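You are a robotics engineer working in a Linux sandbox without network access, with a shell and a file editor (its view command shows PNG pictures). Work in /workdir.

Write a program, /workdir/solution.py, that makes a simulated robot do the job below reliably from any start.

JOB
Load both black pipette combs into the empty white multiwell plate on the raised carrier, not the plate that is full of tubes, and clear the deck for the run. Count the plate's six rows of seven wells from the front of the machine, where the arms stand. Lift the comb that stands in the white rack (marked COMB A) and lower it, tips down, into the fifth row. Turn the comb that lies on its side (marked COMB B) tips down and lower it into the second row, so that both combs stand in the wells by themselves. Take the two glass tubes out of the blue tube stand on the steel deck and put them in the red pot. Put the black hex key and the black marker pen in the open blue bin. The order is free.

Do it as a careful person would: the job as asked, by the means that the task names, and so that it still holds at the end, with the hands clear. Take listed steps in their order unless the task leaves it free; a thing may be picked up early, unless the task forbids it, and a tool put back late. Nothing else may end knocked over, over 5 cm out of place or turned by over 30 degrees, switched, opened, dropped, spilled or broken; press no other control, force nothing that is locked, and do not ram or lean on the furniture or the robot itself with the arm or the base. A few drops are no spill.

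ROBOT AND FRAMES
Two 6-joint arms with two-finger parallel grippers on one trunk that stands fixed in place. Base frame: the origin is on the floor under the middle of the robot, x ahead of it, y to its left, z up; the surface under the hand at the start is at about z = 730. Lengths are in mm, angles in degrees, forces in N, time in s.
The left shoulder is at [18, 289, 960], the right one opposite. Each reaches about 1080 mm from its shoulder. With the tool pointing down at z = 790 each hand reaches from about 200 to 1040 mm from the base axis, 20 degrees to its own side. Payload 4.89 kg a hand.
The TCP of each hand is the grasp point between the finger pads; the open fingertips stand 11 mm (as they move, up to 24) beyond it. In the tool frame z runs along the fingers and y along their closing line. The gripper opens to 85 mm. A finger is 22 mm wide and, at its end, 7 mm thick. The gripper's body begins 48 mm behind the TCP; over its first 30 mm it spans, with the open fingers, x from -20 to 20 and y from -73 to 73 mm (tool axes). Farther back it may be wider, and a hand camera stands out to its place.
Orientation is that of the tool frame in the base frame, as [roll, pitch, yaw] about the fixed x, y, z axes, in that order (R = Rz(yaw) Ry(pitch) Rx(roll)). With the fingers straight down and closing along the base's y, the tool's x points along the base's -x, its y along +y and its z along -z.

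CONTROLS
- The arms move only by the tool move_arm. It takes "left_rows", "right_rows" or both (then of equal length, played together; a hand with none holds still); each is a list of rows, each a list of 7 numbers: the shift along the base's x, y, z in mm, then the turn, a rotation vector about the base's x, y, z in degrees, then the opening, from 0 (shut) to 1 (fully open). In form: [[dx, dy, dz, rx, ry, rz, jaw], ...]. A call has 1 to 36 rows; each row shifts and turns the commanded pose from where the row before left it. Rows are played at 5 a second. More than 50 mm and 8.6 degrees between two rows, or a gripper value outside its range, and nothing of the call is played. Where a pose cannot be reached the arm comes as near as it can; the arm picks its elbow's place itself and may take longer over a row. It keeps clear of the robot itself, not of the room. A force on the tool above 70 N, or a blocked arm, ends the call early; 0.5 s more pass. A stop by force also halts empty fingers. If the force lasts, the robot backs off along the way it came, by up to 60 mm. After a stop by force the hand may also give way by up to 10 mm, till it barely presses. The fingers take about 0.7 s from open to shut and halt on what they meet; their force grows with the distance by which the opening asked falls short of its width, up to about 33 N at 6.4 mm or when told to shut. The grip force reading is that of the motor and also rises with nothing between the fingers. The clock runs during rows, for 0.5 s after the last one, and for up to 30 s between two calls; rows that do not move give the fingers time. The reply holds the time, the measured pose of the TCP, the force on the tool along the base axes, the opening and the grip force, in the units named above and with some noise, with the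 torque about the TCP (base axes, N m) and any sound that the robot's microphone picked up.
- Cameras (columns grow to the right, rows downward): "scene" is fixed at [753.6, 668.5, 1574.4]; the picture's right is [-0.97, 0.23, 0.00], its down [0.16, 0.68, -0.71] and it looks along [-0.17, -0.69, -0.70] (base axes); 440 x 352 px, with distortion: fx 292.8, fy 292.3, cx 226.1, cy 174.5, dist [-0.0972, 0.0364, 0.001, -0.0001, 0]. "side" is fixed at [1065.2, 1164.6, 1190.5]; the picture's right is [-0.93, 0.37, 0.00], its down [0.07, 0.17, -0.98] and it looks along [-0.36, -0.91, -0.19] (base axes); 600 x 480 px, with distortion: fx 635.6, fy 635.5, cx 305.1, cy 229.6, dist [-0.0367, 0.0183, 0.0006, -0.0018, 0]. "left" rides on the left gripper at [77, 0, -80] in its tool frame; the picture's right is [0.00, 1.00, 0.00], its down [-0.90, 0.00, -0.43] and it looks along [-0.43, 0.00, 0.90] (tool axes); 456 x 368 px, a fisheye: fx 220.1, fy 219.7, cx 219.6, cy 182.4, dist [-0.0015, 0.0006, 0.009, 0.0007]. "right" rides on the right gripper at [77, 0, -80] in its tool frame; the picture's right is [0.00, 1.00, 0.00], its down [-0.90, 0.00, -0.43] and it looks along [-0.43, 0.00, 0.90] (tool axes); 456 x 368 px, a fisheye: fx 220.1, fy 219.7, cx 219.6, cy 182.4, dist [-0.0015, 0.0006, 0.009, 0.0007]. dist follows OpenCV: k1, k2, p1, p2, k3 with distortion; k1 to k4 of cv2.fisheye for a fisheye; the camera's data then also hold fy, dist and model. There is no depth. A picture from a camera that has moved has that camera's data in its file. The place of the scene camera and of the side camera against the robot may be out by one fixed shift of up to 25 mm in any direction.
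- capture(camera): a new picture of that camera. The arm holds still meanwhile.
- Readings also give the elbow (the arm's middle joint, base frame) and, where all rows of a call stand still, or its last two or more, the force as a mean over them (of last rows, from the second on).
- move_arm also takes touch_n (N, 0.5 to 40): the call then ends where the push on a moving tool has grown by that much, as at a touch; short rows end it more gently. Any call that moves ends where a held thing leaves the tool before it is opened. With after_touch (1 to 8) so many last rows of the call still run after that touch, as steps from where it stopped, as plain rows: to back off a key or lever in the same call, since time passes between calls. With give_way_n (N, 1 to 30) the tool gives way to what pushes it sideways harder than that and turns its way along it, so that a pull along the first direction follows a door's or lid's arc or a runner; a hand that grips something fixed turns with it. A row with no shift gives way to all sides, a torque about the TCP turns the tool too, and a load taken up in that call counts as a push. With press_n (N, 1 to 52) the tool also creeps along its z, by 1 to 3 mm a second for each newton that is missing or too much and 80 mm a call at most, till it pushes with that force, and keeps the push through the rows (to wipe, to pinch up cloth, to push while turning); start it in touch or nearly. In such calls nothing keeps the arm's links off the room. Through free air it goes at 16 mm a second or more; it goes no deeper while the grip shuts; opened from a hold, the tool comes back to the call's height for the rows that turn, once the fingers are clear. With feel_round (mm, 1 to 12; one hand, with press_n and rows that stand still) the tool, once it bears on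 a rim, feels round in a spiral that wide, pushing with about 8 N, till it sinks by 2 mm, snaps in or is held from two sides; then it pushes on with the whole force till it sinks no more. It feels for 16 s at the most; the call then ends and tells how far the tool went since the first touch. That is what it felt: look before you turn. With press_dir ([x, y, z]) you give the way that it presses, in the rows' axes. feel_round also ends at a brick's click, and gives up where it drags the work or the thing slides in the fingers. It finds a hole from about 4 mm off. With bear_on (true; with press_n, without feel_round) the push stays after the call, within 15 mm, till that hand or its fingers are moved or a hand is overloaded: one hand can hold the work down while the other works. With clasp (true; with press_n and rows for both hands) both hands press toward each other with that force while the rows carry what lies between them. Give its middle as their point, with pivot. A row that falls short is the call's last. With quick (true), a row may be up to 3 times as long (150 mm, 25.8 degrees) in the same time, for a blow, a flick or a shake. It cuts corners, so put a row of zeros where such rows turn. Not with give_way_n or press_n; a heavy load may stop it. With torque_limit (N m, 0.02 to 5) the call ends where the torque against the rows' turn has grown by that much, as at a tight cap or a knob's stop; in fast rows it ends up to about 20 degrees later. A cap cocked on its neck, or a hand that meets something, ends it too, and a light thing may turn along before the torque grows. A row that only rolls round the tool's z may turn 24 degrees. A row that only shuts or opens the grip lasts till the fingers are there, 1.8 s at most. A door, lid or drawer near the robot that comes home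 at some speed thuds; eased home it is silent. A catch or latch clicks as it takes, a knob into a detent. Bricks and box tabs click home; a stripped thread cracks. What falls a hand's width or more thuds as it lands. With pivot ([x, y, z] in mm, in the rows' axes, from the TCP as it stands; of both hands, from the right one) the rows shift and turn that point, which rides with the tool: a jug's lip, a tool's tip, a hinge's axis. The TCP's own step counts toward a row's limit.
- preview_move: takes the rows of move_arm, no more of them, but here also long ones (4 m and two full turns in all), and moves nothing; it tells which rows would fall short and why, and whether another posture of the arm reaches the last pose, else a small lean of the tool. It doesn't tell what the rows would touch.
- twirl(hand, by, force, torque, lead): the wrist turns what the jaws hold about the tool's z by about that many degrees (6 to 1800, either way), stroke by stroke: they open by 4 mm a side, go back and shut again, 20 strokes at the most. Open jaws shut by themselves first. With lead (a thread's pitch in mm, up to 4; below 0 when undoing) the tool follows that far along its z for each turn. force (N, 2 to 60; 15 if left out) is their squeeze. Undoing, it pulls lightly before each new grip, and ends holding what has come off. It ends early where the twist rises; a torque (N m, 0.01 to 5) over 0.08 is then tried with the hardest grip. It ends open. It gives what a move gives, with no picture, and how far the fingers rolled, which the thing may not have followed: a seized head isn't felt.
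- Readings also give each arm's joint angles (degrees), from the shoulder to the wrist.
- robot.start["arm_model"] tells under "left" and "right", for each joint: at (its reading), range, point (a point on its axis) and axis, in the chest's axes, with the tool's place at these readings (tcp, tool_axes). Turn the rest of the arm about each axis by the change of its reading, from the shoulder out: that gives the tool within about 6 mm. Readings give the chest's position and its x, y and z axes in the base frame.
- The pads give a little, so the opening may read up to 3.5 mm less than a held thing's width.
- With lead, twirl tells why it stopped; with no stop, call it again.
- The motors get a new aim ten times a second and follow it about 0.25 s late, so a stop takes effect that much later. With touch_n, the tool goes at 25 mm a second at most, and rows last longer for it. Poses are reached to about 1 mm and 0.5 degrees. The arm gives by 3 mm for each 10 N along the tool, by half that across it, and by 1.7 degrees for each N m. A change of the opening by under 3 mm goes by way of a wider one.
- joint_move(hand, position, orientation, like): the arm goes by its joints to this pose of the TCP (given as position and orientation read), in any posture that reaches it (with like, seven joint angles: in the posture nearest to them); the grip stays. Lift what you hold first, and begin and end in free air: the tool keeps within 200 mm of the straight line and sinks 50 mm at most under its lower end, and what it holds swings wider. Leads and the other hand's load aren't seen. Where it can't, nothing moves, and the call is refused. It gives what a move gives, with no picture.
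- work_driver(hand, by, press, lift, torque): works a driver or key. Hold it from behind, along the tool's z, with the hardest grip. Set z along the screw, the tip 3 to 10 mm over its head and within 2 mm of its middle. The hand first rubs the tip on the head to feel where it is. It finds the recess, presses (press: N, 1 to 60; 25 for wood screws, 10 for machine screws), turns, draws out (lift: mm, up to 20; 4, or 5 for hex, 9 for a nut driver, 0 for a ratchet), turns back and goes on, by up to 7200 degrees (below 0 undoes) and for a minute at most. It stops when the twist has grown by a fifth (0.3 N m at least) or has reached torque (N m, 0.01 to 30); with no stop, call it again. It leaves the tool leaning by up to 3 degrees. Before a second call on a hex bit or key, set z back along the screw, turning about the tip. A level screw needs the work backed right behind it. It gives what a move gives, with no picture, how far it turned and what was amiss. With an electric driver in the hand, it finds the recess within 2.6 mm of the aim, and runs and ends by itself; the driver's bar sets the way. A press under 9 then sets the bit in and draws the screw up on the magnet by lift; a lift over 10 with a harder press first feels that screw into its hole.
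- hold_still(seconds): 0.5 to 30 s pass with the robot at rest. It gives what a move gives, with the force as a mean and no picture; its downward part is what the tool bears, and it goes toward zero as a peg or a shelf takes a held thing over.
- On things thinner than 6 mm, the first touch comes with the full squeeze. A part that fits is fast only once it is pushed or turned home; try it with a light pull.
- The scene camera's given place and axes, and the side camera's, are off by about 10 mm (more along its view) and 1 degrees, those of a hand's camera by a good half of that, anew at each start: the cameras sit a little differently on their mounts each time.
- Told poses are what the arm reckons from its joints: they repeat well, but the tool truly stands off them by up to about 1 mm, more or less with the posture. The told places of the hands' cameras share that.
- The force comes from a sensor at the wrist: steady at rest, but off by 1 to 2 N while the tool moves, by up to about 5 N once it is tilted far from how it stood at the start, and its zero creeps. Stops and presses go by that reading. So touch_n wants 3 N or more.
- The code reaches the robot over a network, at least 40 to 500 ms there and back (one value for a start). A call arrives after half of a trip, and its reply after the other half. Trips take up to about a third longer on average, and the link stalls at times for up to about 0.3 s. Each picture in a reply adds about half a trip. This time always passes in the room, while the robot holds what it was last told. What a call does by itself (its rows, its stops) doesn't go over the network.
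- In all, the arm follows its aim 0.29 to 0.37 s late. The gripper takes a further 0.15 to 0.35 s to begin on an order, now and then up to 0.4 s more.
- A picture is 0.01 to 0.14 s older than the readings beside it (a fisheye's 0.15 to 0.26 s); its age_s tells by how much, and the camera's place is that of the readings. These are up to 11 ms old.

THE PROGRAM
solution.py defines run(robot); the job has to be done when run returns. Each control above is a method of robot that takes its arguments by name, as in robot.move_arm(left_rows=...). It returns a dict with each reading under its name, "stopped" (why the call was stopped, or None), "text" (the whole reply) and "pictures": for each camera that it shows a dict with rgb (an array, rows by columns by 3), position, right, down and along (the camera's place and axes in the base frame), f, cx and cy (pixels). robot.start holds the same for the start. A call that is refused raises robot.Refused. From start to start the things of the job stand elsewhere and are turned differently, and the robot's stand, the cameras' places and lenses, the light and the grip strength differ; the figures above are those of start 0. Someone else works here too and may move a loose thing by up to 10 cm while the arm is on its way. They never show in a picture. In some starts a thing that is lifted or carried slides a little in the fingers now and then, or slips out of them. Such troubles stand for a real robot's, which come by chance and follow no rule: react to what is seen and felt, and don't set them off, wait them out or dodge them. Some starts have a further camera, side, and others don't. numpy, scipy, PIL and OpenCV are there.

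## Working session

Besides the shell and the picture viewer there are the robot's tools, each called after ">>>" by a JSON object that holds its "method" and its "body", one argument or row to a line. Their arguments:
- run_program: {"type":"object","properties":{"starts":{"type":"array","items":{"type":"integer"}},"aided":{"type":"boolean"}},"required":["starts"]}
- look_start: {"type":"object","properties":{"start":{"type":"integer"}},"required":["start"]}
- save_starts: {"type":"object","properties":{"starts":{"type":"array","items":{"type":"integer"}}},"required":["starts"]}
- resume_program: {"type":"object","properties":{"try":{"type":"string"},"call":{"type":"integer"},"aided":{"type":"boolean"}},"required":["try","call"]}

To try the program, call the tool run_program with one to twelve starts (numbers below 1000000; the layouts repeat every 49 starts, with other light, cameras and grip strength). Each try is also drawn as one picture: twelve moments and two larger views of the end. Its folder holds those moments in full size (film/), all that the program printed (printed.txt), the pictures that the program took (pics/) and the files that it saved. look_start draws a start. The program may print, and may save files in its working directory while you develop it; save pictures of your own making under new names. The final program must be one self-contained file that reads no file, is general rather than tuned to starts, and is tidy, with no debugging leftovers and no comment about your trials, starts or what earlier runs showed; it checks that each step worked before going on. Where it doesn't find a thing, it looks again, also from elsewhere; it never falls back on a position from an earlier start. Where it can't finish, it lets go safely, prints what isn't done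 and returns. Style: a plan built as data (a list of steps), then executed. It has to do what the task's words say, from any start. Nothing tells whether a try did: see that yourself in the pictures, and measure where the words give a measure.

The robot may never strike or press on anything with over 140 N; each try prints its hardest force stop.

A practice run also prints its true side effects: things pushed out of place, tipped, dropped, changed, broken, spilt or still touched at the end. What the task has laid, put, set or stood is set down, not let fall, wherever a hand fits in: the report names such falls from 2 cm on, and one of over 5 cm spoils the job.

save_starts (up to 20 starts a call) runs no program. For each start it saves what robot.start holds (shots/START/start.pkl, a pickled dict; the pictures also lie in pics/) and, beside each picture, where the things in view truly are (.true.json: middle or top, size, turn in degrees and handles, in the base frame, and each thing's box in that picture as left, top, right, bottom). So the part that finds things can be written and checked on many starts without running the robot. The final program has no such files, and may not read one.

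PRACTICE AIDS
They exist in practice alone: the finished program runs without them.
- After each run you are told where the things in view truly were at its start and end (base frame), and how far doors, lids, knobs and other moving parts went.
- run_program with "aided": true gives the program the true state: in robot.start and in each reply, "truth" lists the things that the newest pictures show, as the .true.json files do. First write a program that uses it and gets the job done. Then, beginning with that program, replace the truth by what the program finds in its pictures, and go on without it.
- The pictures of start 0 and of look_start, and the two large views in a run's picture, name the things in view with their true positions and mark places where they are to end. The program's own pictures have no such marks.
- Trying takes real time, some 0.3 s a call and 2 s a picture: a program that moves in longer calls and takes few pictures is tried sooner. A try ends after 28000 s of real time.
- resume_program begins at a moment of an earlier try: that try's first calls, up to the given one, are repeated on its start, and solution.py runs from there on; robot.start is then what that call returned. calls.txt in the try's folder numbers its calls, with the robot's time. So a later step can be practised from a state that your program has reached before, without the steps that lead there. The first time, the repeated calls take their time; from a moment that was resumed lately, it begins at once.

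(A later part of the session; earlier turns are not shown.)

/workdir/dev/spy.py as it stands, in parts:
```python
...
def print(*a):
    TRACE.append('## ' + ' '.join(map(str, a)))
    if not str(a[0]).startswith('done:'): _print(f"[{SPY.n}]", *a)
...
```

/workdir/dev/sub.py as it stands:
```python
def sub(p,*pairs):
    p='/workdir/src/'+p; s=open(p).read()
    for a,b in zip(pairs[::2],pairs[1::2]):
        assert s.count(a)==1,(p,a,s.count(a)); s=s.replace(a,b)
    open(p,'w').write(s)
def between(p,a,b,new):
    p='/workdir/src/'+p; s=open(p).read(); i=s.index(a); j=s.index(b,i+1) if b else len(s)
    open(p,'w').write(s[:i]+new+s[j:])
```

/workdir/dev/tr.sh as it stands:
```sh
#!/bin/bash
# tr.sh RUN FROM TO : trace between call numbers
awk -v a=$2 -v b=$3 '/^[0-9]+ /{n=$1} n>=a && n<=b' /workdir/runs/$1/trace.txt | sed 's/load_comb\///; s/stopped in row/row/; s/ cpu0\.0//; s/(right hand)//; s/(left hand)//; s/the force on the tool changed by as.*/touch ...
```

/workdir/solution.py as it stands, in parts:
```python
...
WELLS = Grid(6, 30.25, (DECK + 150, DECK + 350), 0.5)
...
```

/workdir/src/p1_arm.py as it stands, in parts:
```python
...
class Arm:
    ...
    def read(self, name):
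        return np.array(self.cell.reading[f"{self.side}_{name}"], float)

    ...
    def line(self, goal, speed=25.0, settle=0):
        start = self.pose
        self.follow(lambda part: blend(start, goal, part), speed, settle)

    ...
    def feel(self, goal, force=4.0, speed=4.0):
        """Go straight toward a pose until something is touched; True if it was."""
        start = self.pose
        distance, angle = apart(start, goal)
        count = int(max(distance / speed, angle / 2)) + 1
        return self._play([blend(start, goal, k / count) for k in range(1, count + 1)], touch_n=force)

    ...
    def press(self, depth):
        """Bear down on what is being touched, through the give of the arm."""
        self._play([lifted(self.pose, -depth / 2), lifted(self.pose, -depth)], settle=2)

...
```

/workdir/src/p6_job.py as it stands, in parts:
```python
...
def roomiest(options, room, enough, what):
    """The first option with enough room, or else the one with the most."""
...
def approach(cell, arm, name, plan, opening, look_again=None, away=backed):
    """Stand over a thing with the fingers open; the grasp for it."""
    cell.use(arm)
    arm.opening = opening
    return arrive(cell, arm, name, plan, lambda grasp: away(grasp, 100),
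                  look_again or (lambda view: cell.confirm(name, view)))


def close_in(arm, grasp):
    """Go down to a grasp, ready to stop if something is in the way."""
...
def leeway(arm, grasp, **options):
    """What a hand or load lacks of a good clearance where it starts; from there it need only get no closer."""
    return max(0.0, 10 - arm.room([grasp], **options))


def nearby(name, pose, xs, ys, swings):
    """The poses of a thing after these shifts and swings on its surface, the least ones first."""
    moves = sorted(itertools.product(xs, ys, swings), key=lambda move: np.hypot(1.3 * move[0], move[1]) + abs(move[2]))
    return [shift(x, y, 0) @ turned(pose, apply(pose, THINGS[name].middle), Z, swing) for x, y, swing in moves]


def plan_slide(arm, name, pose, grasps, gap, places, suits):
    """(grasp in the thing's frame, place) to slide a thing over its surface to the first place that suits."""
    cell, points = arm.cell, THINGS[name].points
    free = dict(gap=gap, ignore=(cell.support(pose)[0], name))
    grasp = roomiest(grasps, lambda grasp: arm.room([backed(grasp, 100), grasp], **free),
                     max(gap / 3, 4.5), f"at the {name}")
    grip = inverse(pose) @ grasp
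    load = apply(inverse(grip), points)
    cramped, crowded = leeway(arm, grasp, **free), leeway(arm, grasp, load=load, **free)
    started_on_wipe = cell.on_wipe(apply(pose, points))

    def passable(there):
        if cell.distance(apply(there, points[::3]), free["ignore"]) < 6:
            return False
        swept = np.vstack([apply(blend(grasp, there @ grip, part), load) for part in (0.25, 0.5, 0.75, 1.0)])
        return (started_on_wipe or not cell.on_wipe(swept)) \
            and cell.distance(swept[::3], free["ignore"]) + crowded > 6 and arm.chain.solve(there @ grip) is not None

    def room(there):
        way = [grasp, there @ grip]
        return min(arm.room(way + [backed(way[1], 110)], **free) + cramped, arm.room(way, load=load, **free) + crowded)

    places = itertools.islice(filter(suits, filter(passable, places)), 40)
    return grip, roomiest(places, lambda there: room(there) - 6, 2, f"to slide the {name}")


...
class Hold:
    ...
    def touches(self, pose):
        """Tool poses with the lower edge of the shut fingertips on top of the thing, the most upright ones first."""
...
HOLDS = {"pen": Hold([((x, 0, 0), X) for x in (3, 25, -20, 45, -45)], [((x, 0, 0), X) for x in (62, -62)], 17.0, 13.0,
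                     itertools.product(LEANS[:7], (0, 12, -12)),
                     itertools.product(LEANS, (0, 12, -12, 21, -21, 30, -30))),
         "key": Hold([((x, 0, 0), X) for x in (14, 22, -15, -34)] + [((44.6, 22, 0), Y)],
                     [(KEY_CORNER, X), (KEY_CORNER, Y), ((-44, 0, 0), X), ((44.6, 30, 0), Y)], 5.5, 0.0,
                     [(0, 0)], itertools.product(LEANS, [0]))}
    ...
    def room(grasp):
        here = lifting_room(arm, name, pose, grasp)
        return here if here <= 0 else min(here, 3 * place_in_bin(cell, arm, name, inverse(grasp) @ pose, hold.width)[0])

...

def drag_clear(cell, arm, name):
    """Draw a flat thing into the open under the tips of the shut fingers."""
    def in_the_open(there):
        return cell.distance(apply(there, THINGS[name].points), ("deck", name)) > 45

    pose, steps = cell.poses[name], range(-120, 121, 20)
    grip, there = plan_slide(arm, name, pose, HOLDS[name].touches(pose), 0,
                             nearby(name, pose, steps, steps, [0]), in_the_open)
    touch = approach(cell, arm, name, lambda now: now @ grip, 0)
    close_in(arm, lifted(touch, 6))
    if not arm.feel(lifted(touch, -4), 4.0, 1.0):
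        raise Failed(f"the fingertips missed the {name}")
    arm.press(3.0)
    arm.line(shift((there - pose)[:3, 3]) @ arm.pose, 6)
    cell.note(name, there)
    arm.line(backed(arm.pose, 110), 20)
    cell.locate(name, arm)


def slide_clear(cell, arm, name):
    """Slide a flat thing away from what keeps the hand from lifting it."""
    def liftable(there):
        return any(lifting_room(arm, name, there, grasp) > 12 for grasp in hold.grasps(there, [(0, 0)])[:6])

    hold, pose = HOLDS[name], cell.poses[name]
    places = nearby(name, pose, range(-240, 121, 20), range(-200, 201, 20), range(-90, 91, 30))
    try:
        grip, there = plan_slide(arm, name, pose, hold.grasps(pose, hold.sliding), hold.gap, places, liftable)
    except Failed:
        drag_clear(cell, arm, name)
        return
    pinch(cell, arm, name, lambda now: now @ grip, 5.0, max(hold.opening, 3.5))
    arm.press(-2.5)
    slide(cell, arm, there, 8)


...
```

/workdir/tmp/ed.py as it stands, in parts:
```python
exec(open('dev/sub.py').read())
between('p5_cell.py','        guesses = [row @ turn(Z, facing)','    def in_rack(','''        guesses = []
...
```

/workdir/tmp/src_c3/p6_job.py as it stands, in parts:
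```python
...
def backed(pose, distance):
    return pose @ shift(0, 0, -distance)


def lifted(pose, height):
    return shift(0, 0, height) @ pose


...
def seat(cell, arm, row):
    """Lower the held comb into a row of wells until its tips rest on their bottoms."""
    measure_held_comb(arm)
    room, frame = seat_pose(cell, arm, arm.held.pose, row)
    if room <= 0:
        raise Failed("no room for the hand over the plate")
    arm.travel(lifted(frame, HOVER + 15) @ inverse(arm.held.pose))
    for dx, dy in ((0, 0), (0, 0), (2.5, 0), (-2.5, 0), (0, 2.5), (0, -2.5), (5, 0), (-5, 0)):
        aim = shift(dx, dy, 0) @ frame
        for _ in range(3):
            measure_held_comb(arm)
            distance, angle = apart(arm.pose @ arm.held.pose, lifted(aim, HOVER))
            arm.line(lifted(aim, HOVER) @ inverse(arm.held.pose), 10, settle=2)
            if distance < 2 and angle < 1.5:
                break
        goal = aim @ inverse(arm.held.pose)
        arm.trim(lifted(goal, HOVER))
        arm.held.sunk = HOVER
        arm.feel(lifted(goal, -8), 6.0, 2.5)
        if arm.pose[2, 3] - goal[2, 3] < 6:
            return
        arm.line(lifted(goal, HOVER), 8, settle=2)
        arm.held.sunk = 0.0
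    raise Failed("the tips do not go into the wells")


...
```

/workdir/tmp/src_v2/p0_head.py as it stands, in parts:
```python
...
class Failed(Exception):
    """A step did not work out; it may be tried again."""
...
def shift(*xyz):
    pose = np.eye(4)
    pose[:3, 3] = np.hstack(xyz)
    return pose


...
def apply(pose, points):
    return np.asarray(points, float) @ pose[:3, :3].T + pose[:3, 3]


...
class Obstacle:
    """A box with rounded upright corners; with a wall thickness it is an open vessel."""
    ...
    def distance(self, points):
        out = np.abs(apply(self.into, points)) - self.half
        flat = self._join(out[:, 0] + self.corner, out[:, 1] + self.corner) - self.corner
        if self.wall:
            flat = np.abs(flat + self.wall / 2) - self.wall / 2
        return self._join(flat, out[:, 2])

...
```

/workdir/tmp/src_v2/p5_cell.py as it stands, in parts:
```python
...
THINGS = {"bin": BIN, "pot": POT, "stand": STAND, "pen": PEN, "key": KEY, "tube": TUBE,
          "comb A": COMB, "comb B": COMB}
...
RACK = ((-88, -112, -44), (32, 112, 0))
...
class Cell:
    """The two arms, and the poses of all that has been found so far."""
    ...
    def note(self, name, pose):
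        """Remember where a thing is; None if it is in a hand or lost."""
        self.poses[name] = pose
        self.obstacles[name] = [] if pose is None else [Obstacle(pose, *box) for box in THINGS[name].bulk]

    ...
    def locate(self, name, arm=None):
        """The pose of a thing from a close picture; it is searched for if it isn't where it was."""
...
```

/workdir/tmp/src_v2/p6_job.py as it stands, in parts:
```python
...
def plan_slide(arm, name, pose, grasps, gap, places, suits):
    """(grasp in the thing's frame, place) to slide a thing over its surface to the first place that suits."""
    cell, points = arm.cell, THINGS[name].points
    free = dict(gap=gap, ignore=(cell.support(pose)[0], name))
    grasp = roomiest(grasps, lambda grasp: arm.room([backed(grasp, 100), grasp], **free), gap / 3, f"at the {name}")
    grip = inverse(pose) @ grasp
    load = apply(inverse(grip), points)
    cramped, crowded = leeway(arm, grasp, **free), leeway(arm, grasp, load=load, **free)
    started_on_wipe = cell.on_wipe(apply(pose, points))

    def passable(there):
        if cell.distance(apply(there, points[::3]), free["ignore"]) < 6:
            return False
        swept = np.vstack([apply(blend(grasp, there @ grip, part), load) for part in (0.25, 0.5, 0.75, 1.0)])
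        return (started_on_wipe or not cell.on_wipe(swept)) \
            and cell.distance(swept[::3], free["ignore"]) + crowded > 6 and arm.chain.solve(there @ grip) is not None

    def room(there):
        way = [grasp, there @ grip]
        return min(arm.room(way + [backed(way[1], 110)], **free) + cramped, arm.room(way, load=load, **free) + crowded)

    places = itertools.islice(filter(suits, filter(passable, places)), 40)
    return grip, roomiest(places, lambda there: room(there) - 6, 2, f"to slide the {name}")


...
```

```bash
cd /workdir && python3 - <<'EOF'
exec(open('dev/sub.py').read())
sub('p6_job.py',
'''    grasp = roomiest(grasps, lambda grasp: arm.room([backed(grasp, 100), grasp], **free),
                     max(gap / 3, 4.5), f"at the {name}")
''',
'''    grasp = roomiest(grasps, lambda grasp: arm.room([backed(grasp, 100), grasp], **free), gap / 3, f"at the {name}")
''')
between('p6_job.py','def drag_clear(','def slide_clear(','''def plan_drag(arm, name, pose):
    """(touch in the thing's frame, place) to draw a flat thing into the open."""
    def reachable(touch):
        return arm.room([backed(touch, 100), touch], gap=0, ignore=("deck", name)) > 2.5

    def in_the_open(there):
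        return arm.cell.distance(apply(there, THINGS[name].points), ("deck", name)) > 40

    places = nearby(name, pose, range(-160, 121, 20), range(-200, 201, 20), [0])
    for touch in itertools.islice(filter(reachable, HOLDS[name].touches(pose)), 8):
        try:
            return plan_slide(arm, name, pose, [touch], 0, places, in_the_open)
        except Failed:
            continue
    raise Failed(f"no room for the hand at the {name}")


def drag_clear(cell, arm, name):
    """Where the fingers cannot get round a flat thing, draw it away under their shut tips."""
    pose = cell.poses[name]
    grip, there = plan_drag(arm, name, pose)
    touch = approach(cell, arm, name, lambda now: now @ grip, 0)
    close_in(arm, lifted(touch, 6))
    if not arm.feel(lifted(touch, -4), 4.0, 1.0):
        raise Failed(f"the fingertips missed the {name}")
    arm.press(3.0)
    arm.line(shift((there - pose)[:3, 3]) @ arm.pose, 6)
    cell.note(name, there)
    arm.line(backed(arm.pose, 110), 20)
    cell.locate(name, arm)


''')
EOF
(cd dev && timeout 400 python3 drag.py) ; cat > dev/body_drag.py <<'EOF'

PLAN = [("find the empty plate", Cell.find_plate, (), True),
        ("fake rack", lambda cell: (setattr(cell, "rack", cell.plate @ shift(-180, 523, -214)), cell.obstacles.update(rack=[Obstacle(cell.plate @ shift(-180, 523, -214), *RACK), Obstacle(cell.plate @ shift(-180, 523, -214), (-85, -105, 0), (-30, 105, 130))], other=[Obstacle(cell.plate, (-50, 160, -260), (120, 390, -215))])), (), True),
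        ("survey the deck", Cell.survey, (), True),
        ("hex key into the bin", stow, ("key",), False)]
EOF
./mk.sh dev/body_drag.py dev/spy.py; sed -n 133,139p runs/043_start311/calls.txt
```

```text
{'comb A': ([583.0, 340.0], 0), 'comb B': ([783.0, 79.0], 91), 'bin': ([410.0, 201.0], -90), 'pot': ([401.0, -381.0], 0), 'stand': ([599.0, -309.0], 0), 'pen': ([455.0, -152.0], -124), 'key': ([527.0, -7.0], 97), 'tube': None} [ 830.59 -182.9   987.65]
   there [ 637. -166.  732.] gap 0
[ 657. -226.  732.] Stop touch [ 604. -210.  760.] z[-0.03  0.   -1.  ] room 6.3 1
   there [ 605. -164.  732.] gap 14.5
[ 645. -224.  732.] Stop touch [ 598. -209.  757.] z[ 0.56  0.   -0.83] room 6.4 1
[ 636. -255.  732.] Failed no room for the hand at the key 4
   there [ 695. -120.  732.] gap 0
[ 695. -300.  732.] Stop touch [ 700. -345.  761.] z[ 0.41 -0.   -0.91] room 3.1 3
   there [455.  16. 732.] gap 0
[435.  56. 732.] Stop touch [393.  34. 761.] z[-0.06  0.4  -0.91] room 3.9 13
   there [632. -47. 732.] gap 14.5
[ 752. -187.  732.] Stop touch [ 721. -222.  757.] z[ 0.38  0.22 -0.9 ] room 2.8 20
2212 solution.py
133 395.4 s move_arm
134 396.4 s move_arm
135 398.4 s move_arm
136 402.0 s move_arm
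137 402.2 s capture
138 407.1 s move_arm
139 407.4 s capture
```

>>> {"method": "resume_program", "body": {
  "try": "043_start311",
  "call": 137,
  "aided": true
}}

```text
start 311: the program ran to its end; ended at 698 s after 101 calls; force stops 0; side effects: none; picture: runs/044_start311/film.png
truly, at the start (base frame, mm): pipette comb middle [650.0, 340.0, 815.0], turned -90.0 degrees; left plate fifth row top [926.0, -183.0, 964.0], turned -90.0 degrees; pipette comb middle [915.0, 91.0, 751.0], turned -82.0 degrees; left plate second row top [835.0, -183.0, 964.0], turned -90.0 degrees; glass tube middle [650.0, -236.0, 788.0], turned -90.0 degrees; reject pot middle [377.0, -520.0, 773.0], turned 86.0 degrees; glass tube middle [650.0, -308.0, 788.0], turned -90.0 degrees; hex key middle [628.0, -139.0, 732.0], turned 142.0 degrees; parts bin middle [433.0, 151.0, 792.0], turned 98.0 degrees; marker pen middle [396.0, -86.0, 739.0], turned -5.0 degrees; glass tube middle [805.0, -350.0, 955.0], turned -90.0 degrees; glass tube middle [805.0, -378.0, 955.0], turned -90.0 degrees; glass tube middle [805.0, -407.0, 955.0], turned -90.0 degrees
truly, at the end (base frame, mm): pipette comb middle [650.0, 340.0, 815.0], turned -90.0 degrees; left plate fifth row top [926.0, -183.0, 964.0], turned -90.0 degrees; pipette comb middle [915.0, 91.0, 751.0], turned -82.0 degrees; left plate second row top [835.0, -183.0, 964.0], turned -90.0 degrees; glass tube middle [400.0, -520.0, 778.0], turned -119.0 degrees; reject pot middle [377.0, -520.0, 773.0], turned 86.0 degrees; glass tube middle [353.0, -523.0, 778.0], turned -118.0 degrees; hex key middle [445.0, 167.0, 736.0], turned -173.0 degrees; parts bin middle [433.0, 151.0, 792.0], turned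 98.0 degrees; marker pen middle [396.0, -86.0, 739.0], turned -5.0 degrees; lint-free wipe middle [675.0, 87.0, 731.0], its own corners [[602.0, 166.0, 731.0], [598.0, 18.0, 732.0], [745.0, 11.0, 731.0], [749.0, 158.0, 731.0]], 100% lying open
truly, parts that move: spray bottle trigger turns from 0 (shut) to 20 (open) degrees: -0 at the start, -0 to -0 on the way, -0 at the end; plate carrier turns from 0 (shut) to 180 (open) degrees: 0 at the start, 0 to 0 on the way, 0 at the end; black feed screw turns from 0 (shut) to 360 (open) degrees: -0 at the start, -0 to -0 on the way, -0 at the end; reset button slides from 0 (shut) to 4 (open) mm: -0 at the start, -0 to -0 on the way, -0 at the end; feed button slides from 0 (shut) to 4 (open) mm: -0 at the start, -0 to -0 on the way, -0 at the end; main switch turns from 0 (shut) to 90 (open) degrees: 90 at the start, 90 to 90 on the way, 90 at the end; lift column slides from 0 (shut) to 120 (open) mm: -0 at the start, -0 to -0 on the way, -0 at the end; digital scale tare button slides from 0 (shut) to 2 (open) mm: -0 at the start, -0 to -0 on the way, -0 at the end
[72] hex key into the bin: the key slipped out of the fingers
[101] the job is done
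```

```bash
cd /workdir && dev/tr.sh 044_start311 30 101 200 | grep -v -E "spot:|accept:" | sed 's/attempt\/stow\///'
```

```text
30 t507 l locate/look_at/travel n6 -> [655.3 401.2 1018.6] F[0.3 -0.5 0.3] T[0.11 0.04 0.04] gap85.2 g0.0
31 PIC13 left locate/look_at
32 t512 l locate/look_at/travel n10 -> [864.9 380.5 1018.8] F[0.0 -0.5 0.0] T[0.08 -0.01 0.02] gap85.2 g0.0
33 PIC14 left locate/look_at
34 t517 l locate/look_at/travel n12 -> [666.1 156.4 1018.5] F[0.5 0.5 -0.1] T[-0.05 0.08 0.03] gap85.2 g0.1
35 PIC15 left locate/look_at
36 t524 l locate/look_at/travel n14 -> [454.8 419.8 1018.9] F[0.6 0.6 -0.7] T[-0.07 0.1 0.03] gap85.2 g0.0
37 PIC16 left locate/look_at
38 t530 l locate/look_at/travel n17 -> [810.7 127.0 1009.2] F[0.3 -0.5 0.5] T[0.08 0.08 0.04] gap85.2 g0.0
39 PIC17 left locate/look_at
      note: key [611.2 -255.6 735.0] yaw83.0 z[-0.0 -0.0 -1.0] ERR[-30.4 -31.5 0.5] tyaw-180.0 tilt0/180.0
40 t539 l locate/look_closely/use/park/travel n28 -> [320.2 600.1 1180.4] F[0.2 -0.2 -0.2] T[0.04 0.03 0.03] gap85.2 g0.0
41 t545 r locate/look_closely/look_at/travel n23 -> [641.8 -244.2 877.0] F[0.4 0.4 -0.7] T[-0.06 0.04 0.0] gap84.8 g0.0
42 PIC18 right locate/look_closely/look_at
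      note: key [615.6 -258.0 735.0] yaw94.8 z[-0.0 -0.0 -1.0] ERR[-25.9 -30.7 0.5] tyaw-180.0 tilt0/180.0
43 t550 r slide_clear/drag_clear/approach/arrive/travel n9 -> [607.8 -214.1 859.3] F[0.1 0.2 -0.4] T[-0.03 0.02 -0.01] gap0.0 g17.3
44 PIC19 right slide_clear/drag_clear/approach/arrive
45 t555 r slide_clear/drag_clear/approach/arrive/look_closely/look_at/travel n9 -> [646.0 -242.6 876.7] F[-0.5 1.0 -0.2] T[-0.15 -0.06 -0.02] gap0.0 g16.7
46 PIC20 right slide_clear/drag_clear/approach/arrive/look_closely/look_at
      note: key [616.6 -258.8 735.0] yaw97.5 z[-0.0 -0.0 -1.0] ERR[-25.0 -30.8 0.5] tyaw-180.0 tilt0/180.0
47 t558 r slide_clear/drag_clear/approach/arrive/travel n9 -> [607.1 -215.3 859.3] F[0.0 0.0 -0.9] T[0.02 0.0 0.0] gap0.0 g16.9
48 t560 r slide_clear/drag_clear/close_in/line n5 -> [604.3 -214.9 812.5] F[0.0 0.0 -0.6] T[-0.01 0.01 0.0] gap0.0 g17.4
49 t563 r slide_clear/drag_clear/close_in/feel n10 -> [602.4 -216.2 765.8] F[-0.5 -0.1 -0.6] T[0.01 -0.08 0.0] gap0.0 g17.3
50 t566 r slide_clear/drag_clear/feel n11 -> [602.8 -216.1 759.2] F[-0.7 0.3 0.8] T[-0.05 -0.1 0.01] gap0.0 g16.8 STOP row 11 : touch
51 t568 r slide_clear/drag_clear/press n4 -> [602.8 -216.1 759.1] F[-2.7 0.2 7.2] T[-0.11 -0.13 0.01] gap0.0 g17.0
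52 t571 r slide_clear/drag_clear/line n12 -> [563.9 -177.4 759.3] F[2.1 -0.5 6.6] T[-0.2 -0.09 -0.02] gap0.0 g17.3
      note: key [575.6 -218.0 735.0] yaw94.8 z[-0.0 -0.0 -1.0] ERR[-65.9 9.3 0.5] tyaw-180.0 tilt0/180.0
53 t574 r slide_clear/drag_clear/line n8 -> [566.5 -176.0 866.3] F[-0.2 -0.4 -1.0] T[0.04 -0.03 -0.02] gap0.0 g16.7
54 t576 r slide_clear/drag_clear/locate/look_closely/look_at/travel n6 -> [610.5 -208.5 875.6] F[-0.3 0.6 -0.6] T[-0.1 -0.03 -0.03] gap0.0 g16.7
55 PIC21 right slide_clear/drag_clear/locate/look_closely/look_at
      note: key [573.8 -217.5 735.0] yaw91.3 z[-0.0 -0.0 -1.0] ERR[-28.7 -30.2 0.5] tyaw180.0 tilt0/180.0
56 t584 r pinch/approach/arrive/travel n19 -> [573.0 -195.7 855.2] F[0.1 0.4 -0.4] T[-0.06 0.02 0.0] gap14.8 g0.2
57 PIC22 right pinch/approach/arrive
      note: key [573.2 -216.9 735.0] yaw90.5 z[-0.0 -0.0 -1.0] ERR[-29.3 -29.7 0.5] tyaw180.0 tilt0/180.0
58 t586 r pinch/close_in/line n5 -> [573.0 -195.4 807.9] F[-0.2 0.4 -0.5] T[-0.06 -0.04 0.0] gap14.8 g0.0
59 t589 r pinch/close_in/feel n10 -> [572.7 -194.7 761.3] F[0.0 1.3 -0.2] T[-0.18 0.0 0.01] gap14.8 g0.1
60 t592 r pinch/feel n12 -> [572.6 -194.7 754.4] F[0.2 0.5 0.2] T[-0.05 0.02 0.01] gap14.8 g0.1 STOP row 9 : touch
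61 t594 r pinch/press n4 -> [572.7 -194.7 754.4] F[-1.2 0.1 4.6] T[-0.07 0.02 0.0] gap14.8 g0.1
62 t596 r pinch/take/grip/stay n3 -> [572.9 -194.6 754.3] F[-0.8 0.4 5.1] T[-0.1 0.01 0.02] gap6.0 g19.7
      note: key None
63 t598 r seat_key/press n4 -> [572.9 -194.6 754.3] F[-4.7 -0.9 17.7] T[-0.1 0.09 0.01] gap6.0 g19.2
64 t601 r seat_key n11 -> [573.0 -188.2 756.2] F[-3.4 -3.7 16.2] T[0.29 0.11 -0.04] gap5.5 g19.3
65 t604 r seat_key n11 -> [573.4 -194.5 754.1] F[-3.2 1.5 16.4] T[0.0 0.17 0.02] gap5.5 g19.4
66 t607 r seat_key n10 -> [573.4 -187.9 756.2] F[-3.0 -0.6 15.1] T[0.18 0.03 -0.02] gap5.5 g18.9
67 t610 r seat_key n10 -> [573.4 -194.3 754.2] F[-4.0 1.1 16.3] T[0.1 0.07 0.04] gap5.5 g19.2
68 t613 r seat_key n10 -> [573.6 -187.7 756.2] F[-4.2 -1.7 17.2] T[0.3 0.05 -0.04] gap5.5 g19.0
69 t616 r seat_key n10 -> [573.6 -194.4 754.6] F[-1.4 0.9 16.3] T[0.16 0.06 -0.01] gap5.5 g19.4
70 t618 r seat_key/press n4 -> [573.7 -194.4 754.6] F[1.3 2.9 6.7] T[0.04 0.02 -0.01] gap5.5 g19.5
71 t620 r carry n8 -> [572.5 -194.7 852.4] F[0.1 0.5 -1.4] T[-0.08 0.01 -0.02] gap5.5 g18.9
72 t624 r lay_in_bin/bring/arrive/travel n36 -> [548.0 -125.4 869.2] F[-0.3 0.2 -0.7] T[-0.05 -0.03 -0.01] gap0.0 g14.7 STOP row 15 : the held thing left the tool; the comm
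      note: key None
## hex key into the bin: the key slipped out of the fingers
73 t628 r locate/look_at/travel n10 -> [559.2 -120.9 1018.2] F[0.2 0.5 -0.6] T[-0.07 0.02 -0.02] gap0.0 g15.2
74 PIC23 right locate/look_at
      note: key [571.5 -60.8 735.0] yaw111.3 z[0.0 -0.0 -1.0] ERR[1.0 -1.2 0.5] tyaw111.0 tilt180/180.0
75 t633 r locate/look_closely/look_at/travel n9 -> [602.8 -42.7 876.2] F[-0.1 -0.3 -0.1] T[0.03 -0.02 0.0] gap0.0 g15.2
76 PIC24 right locate/look_closely/look_at
      note: key [571.2 -60.0 735.0] yaw111.1 z[0.0 -0.0 -1.0] ERR[0.7 -0.5 0.5] tyaw111.0 tilt180/180.0
77 t638 r pinch/approach/arrive/travel n15 -> [566.3 -46.8 855.2] F[-0.1 0.6 -1.0] T[-0.09 -0.01 -0.01] gap14.8 g0.0
78 PIC25 right pinch/approach/arrive
      note: key [571.4 -59.5 735.0] yaw110.8 z[0.0 -0.0 -1.0] ERR[0.9 0.0 0.5] tyaw111.0 tilt180/180.0
79 t640 r pinch/close_in/line n5 -> [566.4 -46.9 807.7] F[0.7 1.0 -0.4] T[-0.15 0.12 -0.01] gap14.8 g0.1
80 t644 r pinch/close_in/feel n10 -> [566.2 -45.5 760.9] F[-1.2 0.6 -0.5] T[-0.1 -0.17 0.01] gap14.8 g0.0
81 t646 r pinch/feel n12 -> [566.3 -46.4 754.3] F[0.4 0.4 -0.2] T[-0.07 0.05 0.02] gap14.8 g0.1 STOP row 10 : touch
82 t648 r pinch/press n4 -> [566.3 -46.4 754.3] F[-0.9 -0.8 4.0] T[0.0 0.07 0.0] gap14.8 g0.0
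83 t650 r pinch/take/grip/stay n3 -> [566.4 -46.3 754.3] F[-1.3 -0.8 5.1] T[0.0 -0.01 0.01] gap6.5 g13.7
84 t653 r pinch/take/grip/stay n3 -> [566.4 -46.3 754.3] F[-0.1 0.1 -0.6] T[-0.04 -0.03 0.0] gap14.8 g0.1
85 t655 r pinch/take/grip/stay n3 -> [566.4 -46.3 754.3] F[-0.6 0.0 -0.7] T[-0.02 -0.09 0.0] gap6.5 g20.1
      note: key None
86 t656 r seat_key/press n4 -> [566.4 -46.3 754.2] F[-5.2 -2.6 15.7] T[-0.08 0.0 0.02] gap6.5 g19.9
87 t660 r seat_key n11 -> [564.4 -40.1 756.3] F[-4.1 -4.5 15.2] T[0.17 0.13 0.01] gap6.0 g19.6
88 t663 r seat_key n11 -> [566.6 -46.1 754.3] F[-3.5 0.9 14.6] T[-0.09 0.12 0.0] gap6.0 g19.4
89 t666 r seat_key n10 -> [564.1 -40.2 756.2] F[-3.8 -1.8 14.2] T[0.2 0.09 -0.03] gap5.5 g18.7
90 t668 r seat_key n10 -> [566.7 -45.9 754.4] F[-3.2 1.1 14.7] T[-0.05 0.14 -0.01] gap5.5 g19.0
91 t670 r seat_key/press n4 -> [566.7 -45.9 754.4] F[-0.8 3.3 5.7] T[-0.04 0.1 -0.03] gap5.5 g19.4
92 t673 r carry n8 -> [565.4 -46.1 852.1] F[-0.3 0.1 -1.4] T[-0.03 -0.05 -0.02] gap5.5 g18.9
93 t677 r lay_in_bin/bring/arrive/travel n15 -> [449.9 21.8 909.3] F[-0.1 0.3 -1.0] T[-0.04 -0.01 -0.01] gap5.5 g18.6
94 PIC26 right lay_in_bin/bring/arrive
      note: bin [432.7 150.5 730.0] yaw7.5  ERR[-0.3 -0.5 0.5] tyaw98.0 tilt0/0.0
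95 t682 r lay_in_bin n18 -> [432.7 150.5 803.5] F[-0.1 -0.3 -0.9] T[0.03 -0.02 0.01] gap5.5 g19.0
96 t685 r lay_in_bin/lower/feel n7 -> [432.9 150.5 768.4] F[-0.1 0.5 -0.7] T[-0.09 -0.01 0.0] gap5.5 g18.5
97 t688 r lay_in_bin/lower/feel n10 -> [433.5 150.7 758.4] F[-0.5 0.0 -0.7] T[-0.01 -0.06 0.0] gap5.5 g18.8 STOP row 10 : touch
      note: key [447.6 152.5 739.2] yaw-172.5 z[0.006 -0.003 -1.0] ERR[-16.4 130.9 -159.4] tyaw-172.0 tilt152/179.6
98 t690 r lay_in_bin/let_go/grip/stay n3 -> [433.1 149.6 758.3] F[0.3 0.4 -0.5] T[-0.05 0.07 -0.02] gap16.8 g0.1
99 t692 r lay_in_bin/let_go/line n10 -> [432.9 150.5 908.6] F[0.8 -0.2 -0.8] T[0.01 0.1 -0.03] gap16.8 g0.1
100 t698 r lies_in_bin/look_at/travel n22 -> [437.6 158.2 927.0] F[0.3 0.8 -1.1] T[-0.12 0.04 -0.02] gap16.8 g0.1
101 PIC27 right lies_in_bin/look_at
      note: bin [432.4 150.8 730.0] yaw7.8  ERR[-0.6 -0.2 0.5] tyaw98.0 tilt0/0.0
      note: key [447.2 151.7 740.0] yaw-172.6 z[-0.0 -0.0 -1.0] ERR[0.2 0.0 1.5] tyaw-173.0 tilt180/180.0
## done: hex key into the bin
## the job is done
```

```bash
cd /workdir && cat mk.sh && ./mk.sh && wc -l solution.py && grep -n -i "spy\|debug\|truth\|open(\|imwrite\|pickle" solution.py; awk 'length>120' solution.py | wc -l; python3 -c "import ast;ast.parse(open('solution.py').read());print('ok')"; diff <(cat tmp/solution_clean_v2.py) solution.py
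```

```text
#!/bin/bash
cd /workdir; cat src/p[0-9]_*.py "$@" > solution.py; python3 -m py_compile solution.py && wc -l solution.py
2117 solution.py
2117 solution.py
1639:    def in_the_open(there):
2
ok
369a370,372
>             if stopped and "left the tool" in stopped:          # a thing that was only touched, or is lost already
>                 reached = min(range(len(poses)), key=lambda k: sum(apart(self.pose, poses[k])), default=0)
>                 return self._play(poses[reached:], settle, **options)
1526c1529
<     """How to take a thing that lies flat: the points and directions of its bars, its thickness,
---
>     """How to take a thing that lies flat: the points and directions of its bars and of their ends, its thickness,
1529,1530c1532,1533
<     def __init__(self, bars, width, opening, lifting, sliding):
<         self.bars, self.width, self.opening = bars, width, opening
---
>     def __init__(self, bars, ends, width, opening, lifting, sliding):
>         self.bars, self.ends, self.width, self.opening = bars, ends, width, opening
1542a1546,1553
>     def touches(self, pose):
>         """Tool poses with the lower edge of the shut fingertips on top of the thing, the most upright ones first."""
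>         for lean, (point, along), flip in itertools.product((2, -2, 12, -12, 24, -24, 36, -36, 48, -48),
>                                                             self.bars + self.ends, (0, 180)):
>             orientation = pointing(bearing(pose[:3, :3] @ along) + flip, lean)
>             yield (shift(apply(pose, point)[:2], DECK + self.width) @ orientation
>                    @ shift(9 * np.sign(orientation[2, 0]), 0, -fingertip(0)))
> 
1546c1557
< HOLDS = {"pen": Hold([((x, 0, 0), X) for x in (3, 25, -20, 45, -45)], 17.0, 13.0,
---
> HOLDS = {"pen": Hold([((x, 0, 0), X) for x in (3, 25, -20, 45, -45)], [((x, 0, 0), X) for x in (62, -62)], 17.0, 13.0,
1549c1560,1561
<          "key": Hold([((x, 0, 0), X) for x in (14, 22, -15, -34)] + [((44.6, 22, 0), Y)], 5.5, 0.0,
---
>          "key": Hold([((x, 0, 0), X) for x in (14, 22, -15, -34)] + [((44.6, 22, 0), Y)],
>                      [(KEY_CORNER, X), (KEY_CORNER, Y), ((-44, 0, 0), X), ((44.6, 30, 0), Y)], 5.5, 0.0,
1621a1634,1665
> def plan_drag(arm, name, pose):
>     """(touch in the thing's frame, place) to draw a flat thing into the open."""
>     def reachable(touch):
>         return arm.room([backed(touch, 100), touch], gap=0, ignore=("deck", name)) > 2.5
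> 
>     def in_the_open(there):
>         return arm.cell.distance(apply(there, THINGS[name].points), ("deck", name)) > 40
> 
>     places = nearby(name, pose, range(-160, 121, 20), range(-200, 201, 20), [0])
>     for touch in itertools.islice(filter(reachable, HOLDS[name].touches(pose)), 8):
>         try:
>             return plan_slide(arm, name, pose, [touch], 0, places, in_the_open)
>         except Failed:
>             continue
>     raise Failed(f"no room for the hand at the {name}")
> 
> 
> def drag_clear(cell, arm, name):
>     """Where the fingers cannot get round a flat thing, draw it away under their shut tips."""
>     pose = cell.poses[name]
>     grip, there = plan_drag(arm, name, pose)
>     touch = approach(cell, arm, name, lambda now: now @ grip, 0)
>     close_in(arm, lifted(touch, 6))
>     if not arm.feel(lifted(touch, -4), 4.0, 1.0):
>         raise Failed(f"the fingertips missed the {name}")
>     arm.press(3.0)
>     arm.line(shift((there - pose)[:3, 3]) @ arm.pose, 6)
>     cell.note(name, there)
>     arm.line(backed(arm.pose, 110), 20)
>     cell.locate(name, arm)
> 
> 
1629c1673,1677
<     grip, there = plan_slide(arm, name, pose, hold.grasps(pose, hold.sliding), hold.gap, places, liftable)
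---
>     try:
>         grip, there = plan_slide(arm, name, pose, hold.grasps(pose, hold.sliding), hold.gap, places, liftable)
>     except Failed:
>         drag_clear(cell, arm, name)
>         return
```

```bash
cd /workdir && awk 'length>120 {print FILENAME": "FNR": "length": "$0}' src/p[0-9]_*.py; sed -n 1,40p solution.py; tail -75 solution.py
```

```text
src/p6_job.py: 596: 121:     return room if room <= 0 else min(room, 6 + arm.room(way, load=load, **free) + leeway(arm, grasp, load=load, **free))
src/p6_job.py: 601: 125:     for lean, y, spin in itertools.product((0, 12, 24, 36, 48, 60, -15, -30), sorted(WELLS.holes[:7, 1], key=abs), (0, 180)):
"""Load two pipette combs into the empty multiwell plate and clear the deck.

Lengths are in mm, angles in degrees, poses are 4x4 matrices in the base frame.
Everything is found with the two hand cameras, which first calibrate themselves
on the wells of the plate and on the holes of the comb rack.
"""
import itertools

import cv2
import numpy as np
from scipy.optimize import least_squares
from scipy.spatial.transform import Rotation

DECK = 730.0
X, Y, Z = np.eye(3)


class Failed(Exception):
    """A step did not work out; it may be tried again."""


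class Lost(Failed):
    """A thing has been searched for everywhere in vain."""


# ---------------------------------------------------------------- geometry

def shift(*xyz):
    pose = np.eye(4)
    pose[:3, 3] = np.hstack(xyz)
    return pose


def turn(axis, degrees=1.0):
    pose = np.eye(4)
    pose[:3, :3] = cv2.Rodrigues(np.radians(degrees) * np.asarray(axis, float))[0]
    return pose


def placed(x, y, z, yaw):
    raise Failed("the tips do not go into the holes")


def stands_in_row(cell, name, row):
    """Look whether a comb stands in its row, down to the bottom of the wells."""
    frame = cell.row(row)
    if np.linalg.norm((cell.whereabouts(name) - frame[:3, 3])[:2]) > 60:
        return False
    arm = cell.use(cell.arm_for(name))
    for spin in (0, 40, -40):
        view = cell.look_at(arm, apply(frame, (0, 0, 100)), 230, spin)
        if view:
            score, pose = best_fit(cell.standing(name, [view], frame @ turn(Z, facing) @ turn(Y, 6))
                                   for facing in (0, 180))
            miss = np.abs(apply(inverse(frame), pose[:3, 3]))
            if (miss < (8, 6, 6)).all() and tilt(pose) < 13 and cell.accept(name, score, pose, 0.85):
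                return True
    return False


def load_comb(cell, name, row):
    """Bring a comb, wherever it stands or lies, to stand in its row."""
    for _ in range(6):
        if stands_in_row(cell, name, row):
            return
        if cell.poses.get(name) is None or tilt(cell.poses[name]) > 45:
            cell.locate(name)
        taken = (take_standing if tilt(cell.poses[name]) <= 45 else take_lying)(cell, name, row)
        if taken:
            seat(*taken)
            let_go(cell, taken[0], 20, lambda pose: backed(pose, 70))
    raise Failed(f"{name} is not seen standing in row {row}")


# ---------------------------------------------------------------- the plan

# (title, action, its arguments, whether the later steps depend on it)
PLAN = [("find the empty plate", Cell.find_plate, (), True),
        ("find the rack", Cell.find_rack, (), True),
        ("survey the deck", Cell.survey, (), True),
        ("first tube into the pot", discard_tube, (), False),
        ("second tube into the pot", discard_tube, (), False),
        ("hex key into the bin", stow, ("key",), False),
        ("marker pen into the bin", stow, ("pen",), False),
        ("comb A into the fifth row", load_comb, ("comb A", 5), False),
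        ("comb B into the second row", load_comb, ("comb B", 2), False),
        ("comb A still in its row", load_comb, ("comb A", 5), False),
        ("left hand clear", lambda cell: cell.park(cell.left), (), False),
        ("right hand clear", lambda cell: cell.park(cell.right), (), False)]


def attempt(cell, title, action, arguments):
    """Try a step up to eight times, until two searches have failed, or until it is late; True if it worked."""
    left = 8
    while left > 0:
        try:
            action(cell, *arguments)
            print(f"done: {title}")
            return True
        except Exception as trouble:
            print(f"{title}: {trouble}")
            left -= 8 if cell.late else 4 if isinstance(trouble, Lost) else 1
            recover(cell)
    return False


def run(robot):
    cell, undone = Cell(robot), []
    for number, (title, action, arguments, vital) in enumerate(PLAN):
        if not attempt(cell, title, action, arguments):
            undone.append(title)
            if vital:
                undone += [step[0] for step in PLAN[number + 1:]]
                break
    print("not done: " + "; ".join(undone) if undone else "the job is done")
```

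```bash
cd /workdir && sed -n 588,606p src/p6_job.py
```

```text
def tipping_room(arm, name, pose, slant):
    grasp = lying_grasp(arm.cell, pose, *slant)
    if arm.chain.solve(lifted(grasp, 100)) is None:
        return -np.inf
    way = list(map(tipping(arm.cell, pose, grasp), np.linspace(0, 1, 7)))
    free, load = dict(gap=40, ignore=(arm.cell.support(pose)[0], name)), apply(inverse(grasp) @ pose, COMB.points)
    room = arm.room([lifted(grasp, 100)] + way, **free)
    return room if room <= 0 else min(room, 6 + arm.room(way, load=load, **free) + leeway(arm, grasp, load=load, **free))


def glass_grasps(cell, pose):
    """Grasps on one tube of a lying comb, for when its handle is out of reach."""
    for lean, y, spin in itertools.product((0, 12, 24, 36, 48, 60, -15, -30), sorted(WELLS.holes[:7, 1], key=abs), (0, 180)):
        orientation = pointing(bearing(pose[:3, 2]), lean + 90 - tilt(pose), spin)
        tips = apply(pose, (0, y, 39 if lean >= 0 else 33)) + 5 * orientation[:3, 2]
        yield resting(np.r_[tips[:2], max(tips[2] - 4, cell.support(pose)[1] + 2)], orientation, 14.6)
```

```bash
cd /workdir && python3 - <<'E'
p='src/p6_job.py'
s=open(p).read()
a='''    return room if room <= 0 else min(room, 6 + arm.room(way, load=load, **free) + leeway(arm, grasp, load=load, **free))
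'''
b='''    if room <= 0:
        return room
    return min(room, 6 + arm.room(way, load=load, **free) + leeway(arm, grasp, load=load, **free))
'''
assert a in s
s=s.replace(a,b)
a='''    for lean, y, spin in itertools.product((0, 12, 24, 36, 48, 60, -15, -30), sorted(WELLS.holes[:7, 1], key=abs), (0, 180)):
'''
b='''    tubes = sorted(WELLS.holes[:7, 1], key=abs)
    for lean, y, spin in itertools.product((0, 12, 24, 36, 48, 60, -15, -30), tubes, (0, 180)):
'''
assert a in s
s=s.replace(a,b)
open(p,'w').write(s)
E
./mk.sh; awk 'length>120' solution.py | wc -l; python3 -m pyflakes solution.py 2>&1 | head; cp solution.py tmp/solution_clean_v3.py; cp -r src tmp/src_v3
```

```text
2120 solution.py
0
python3.13: No module named pyflakes
```

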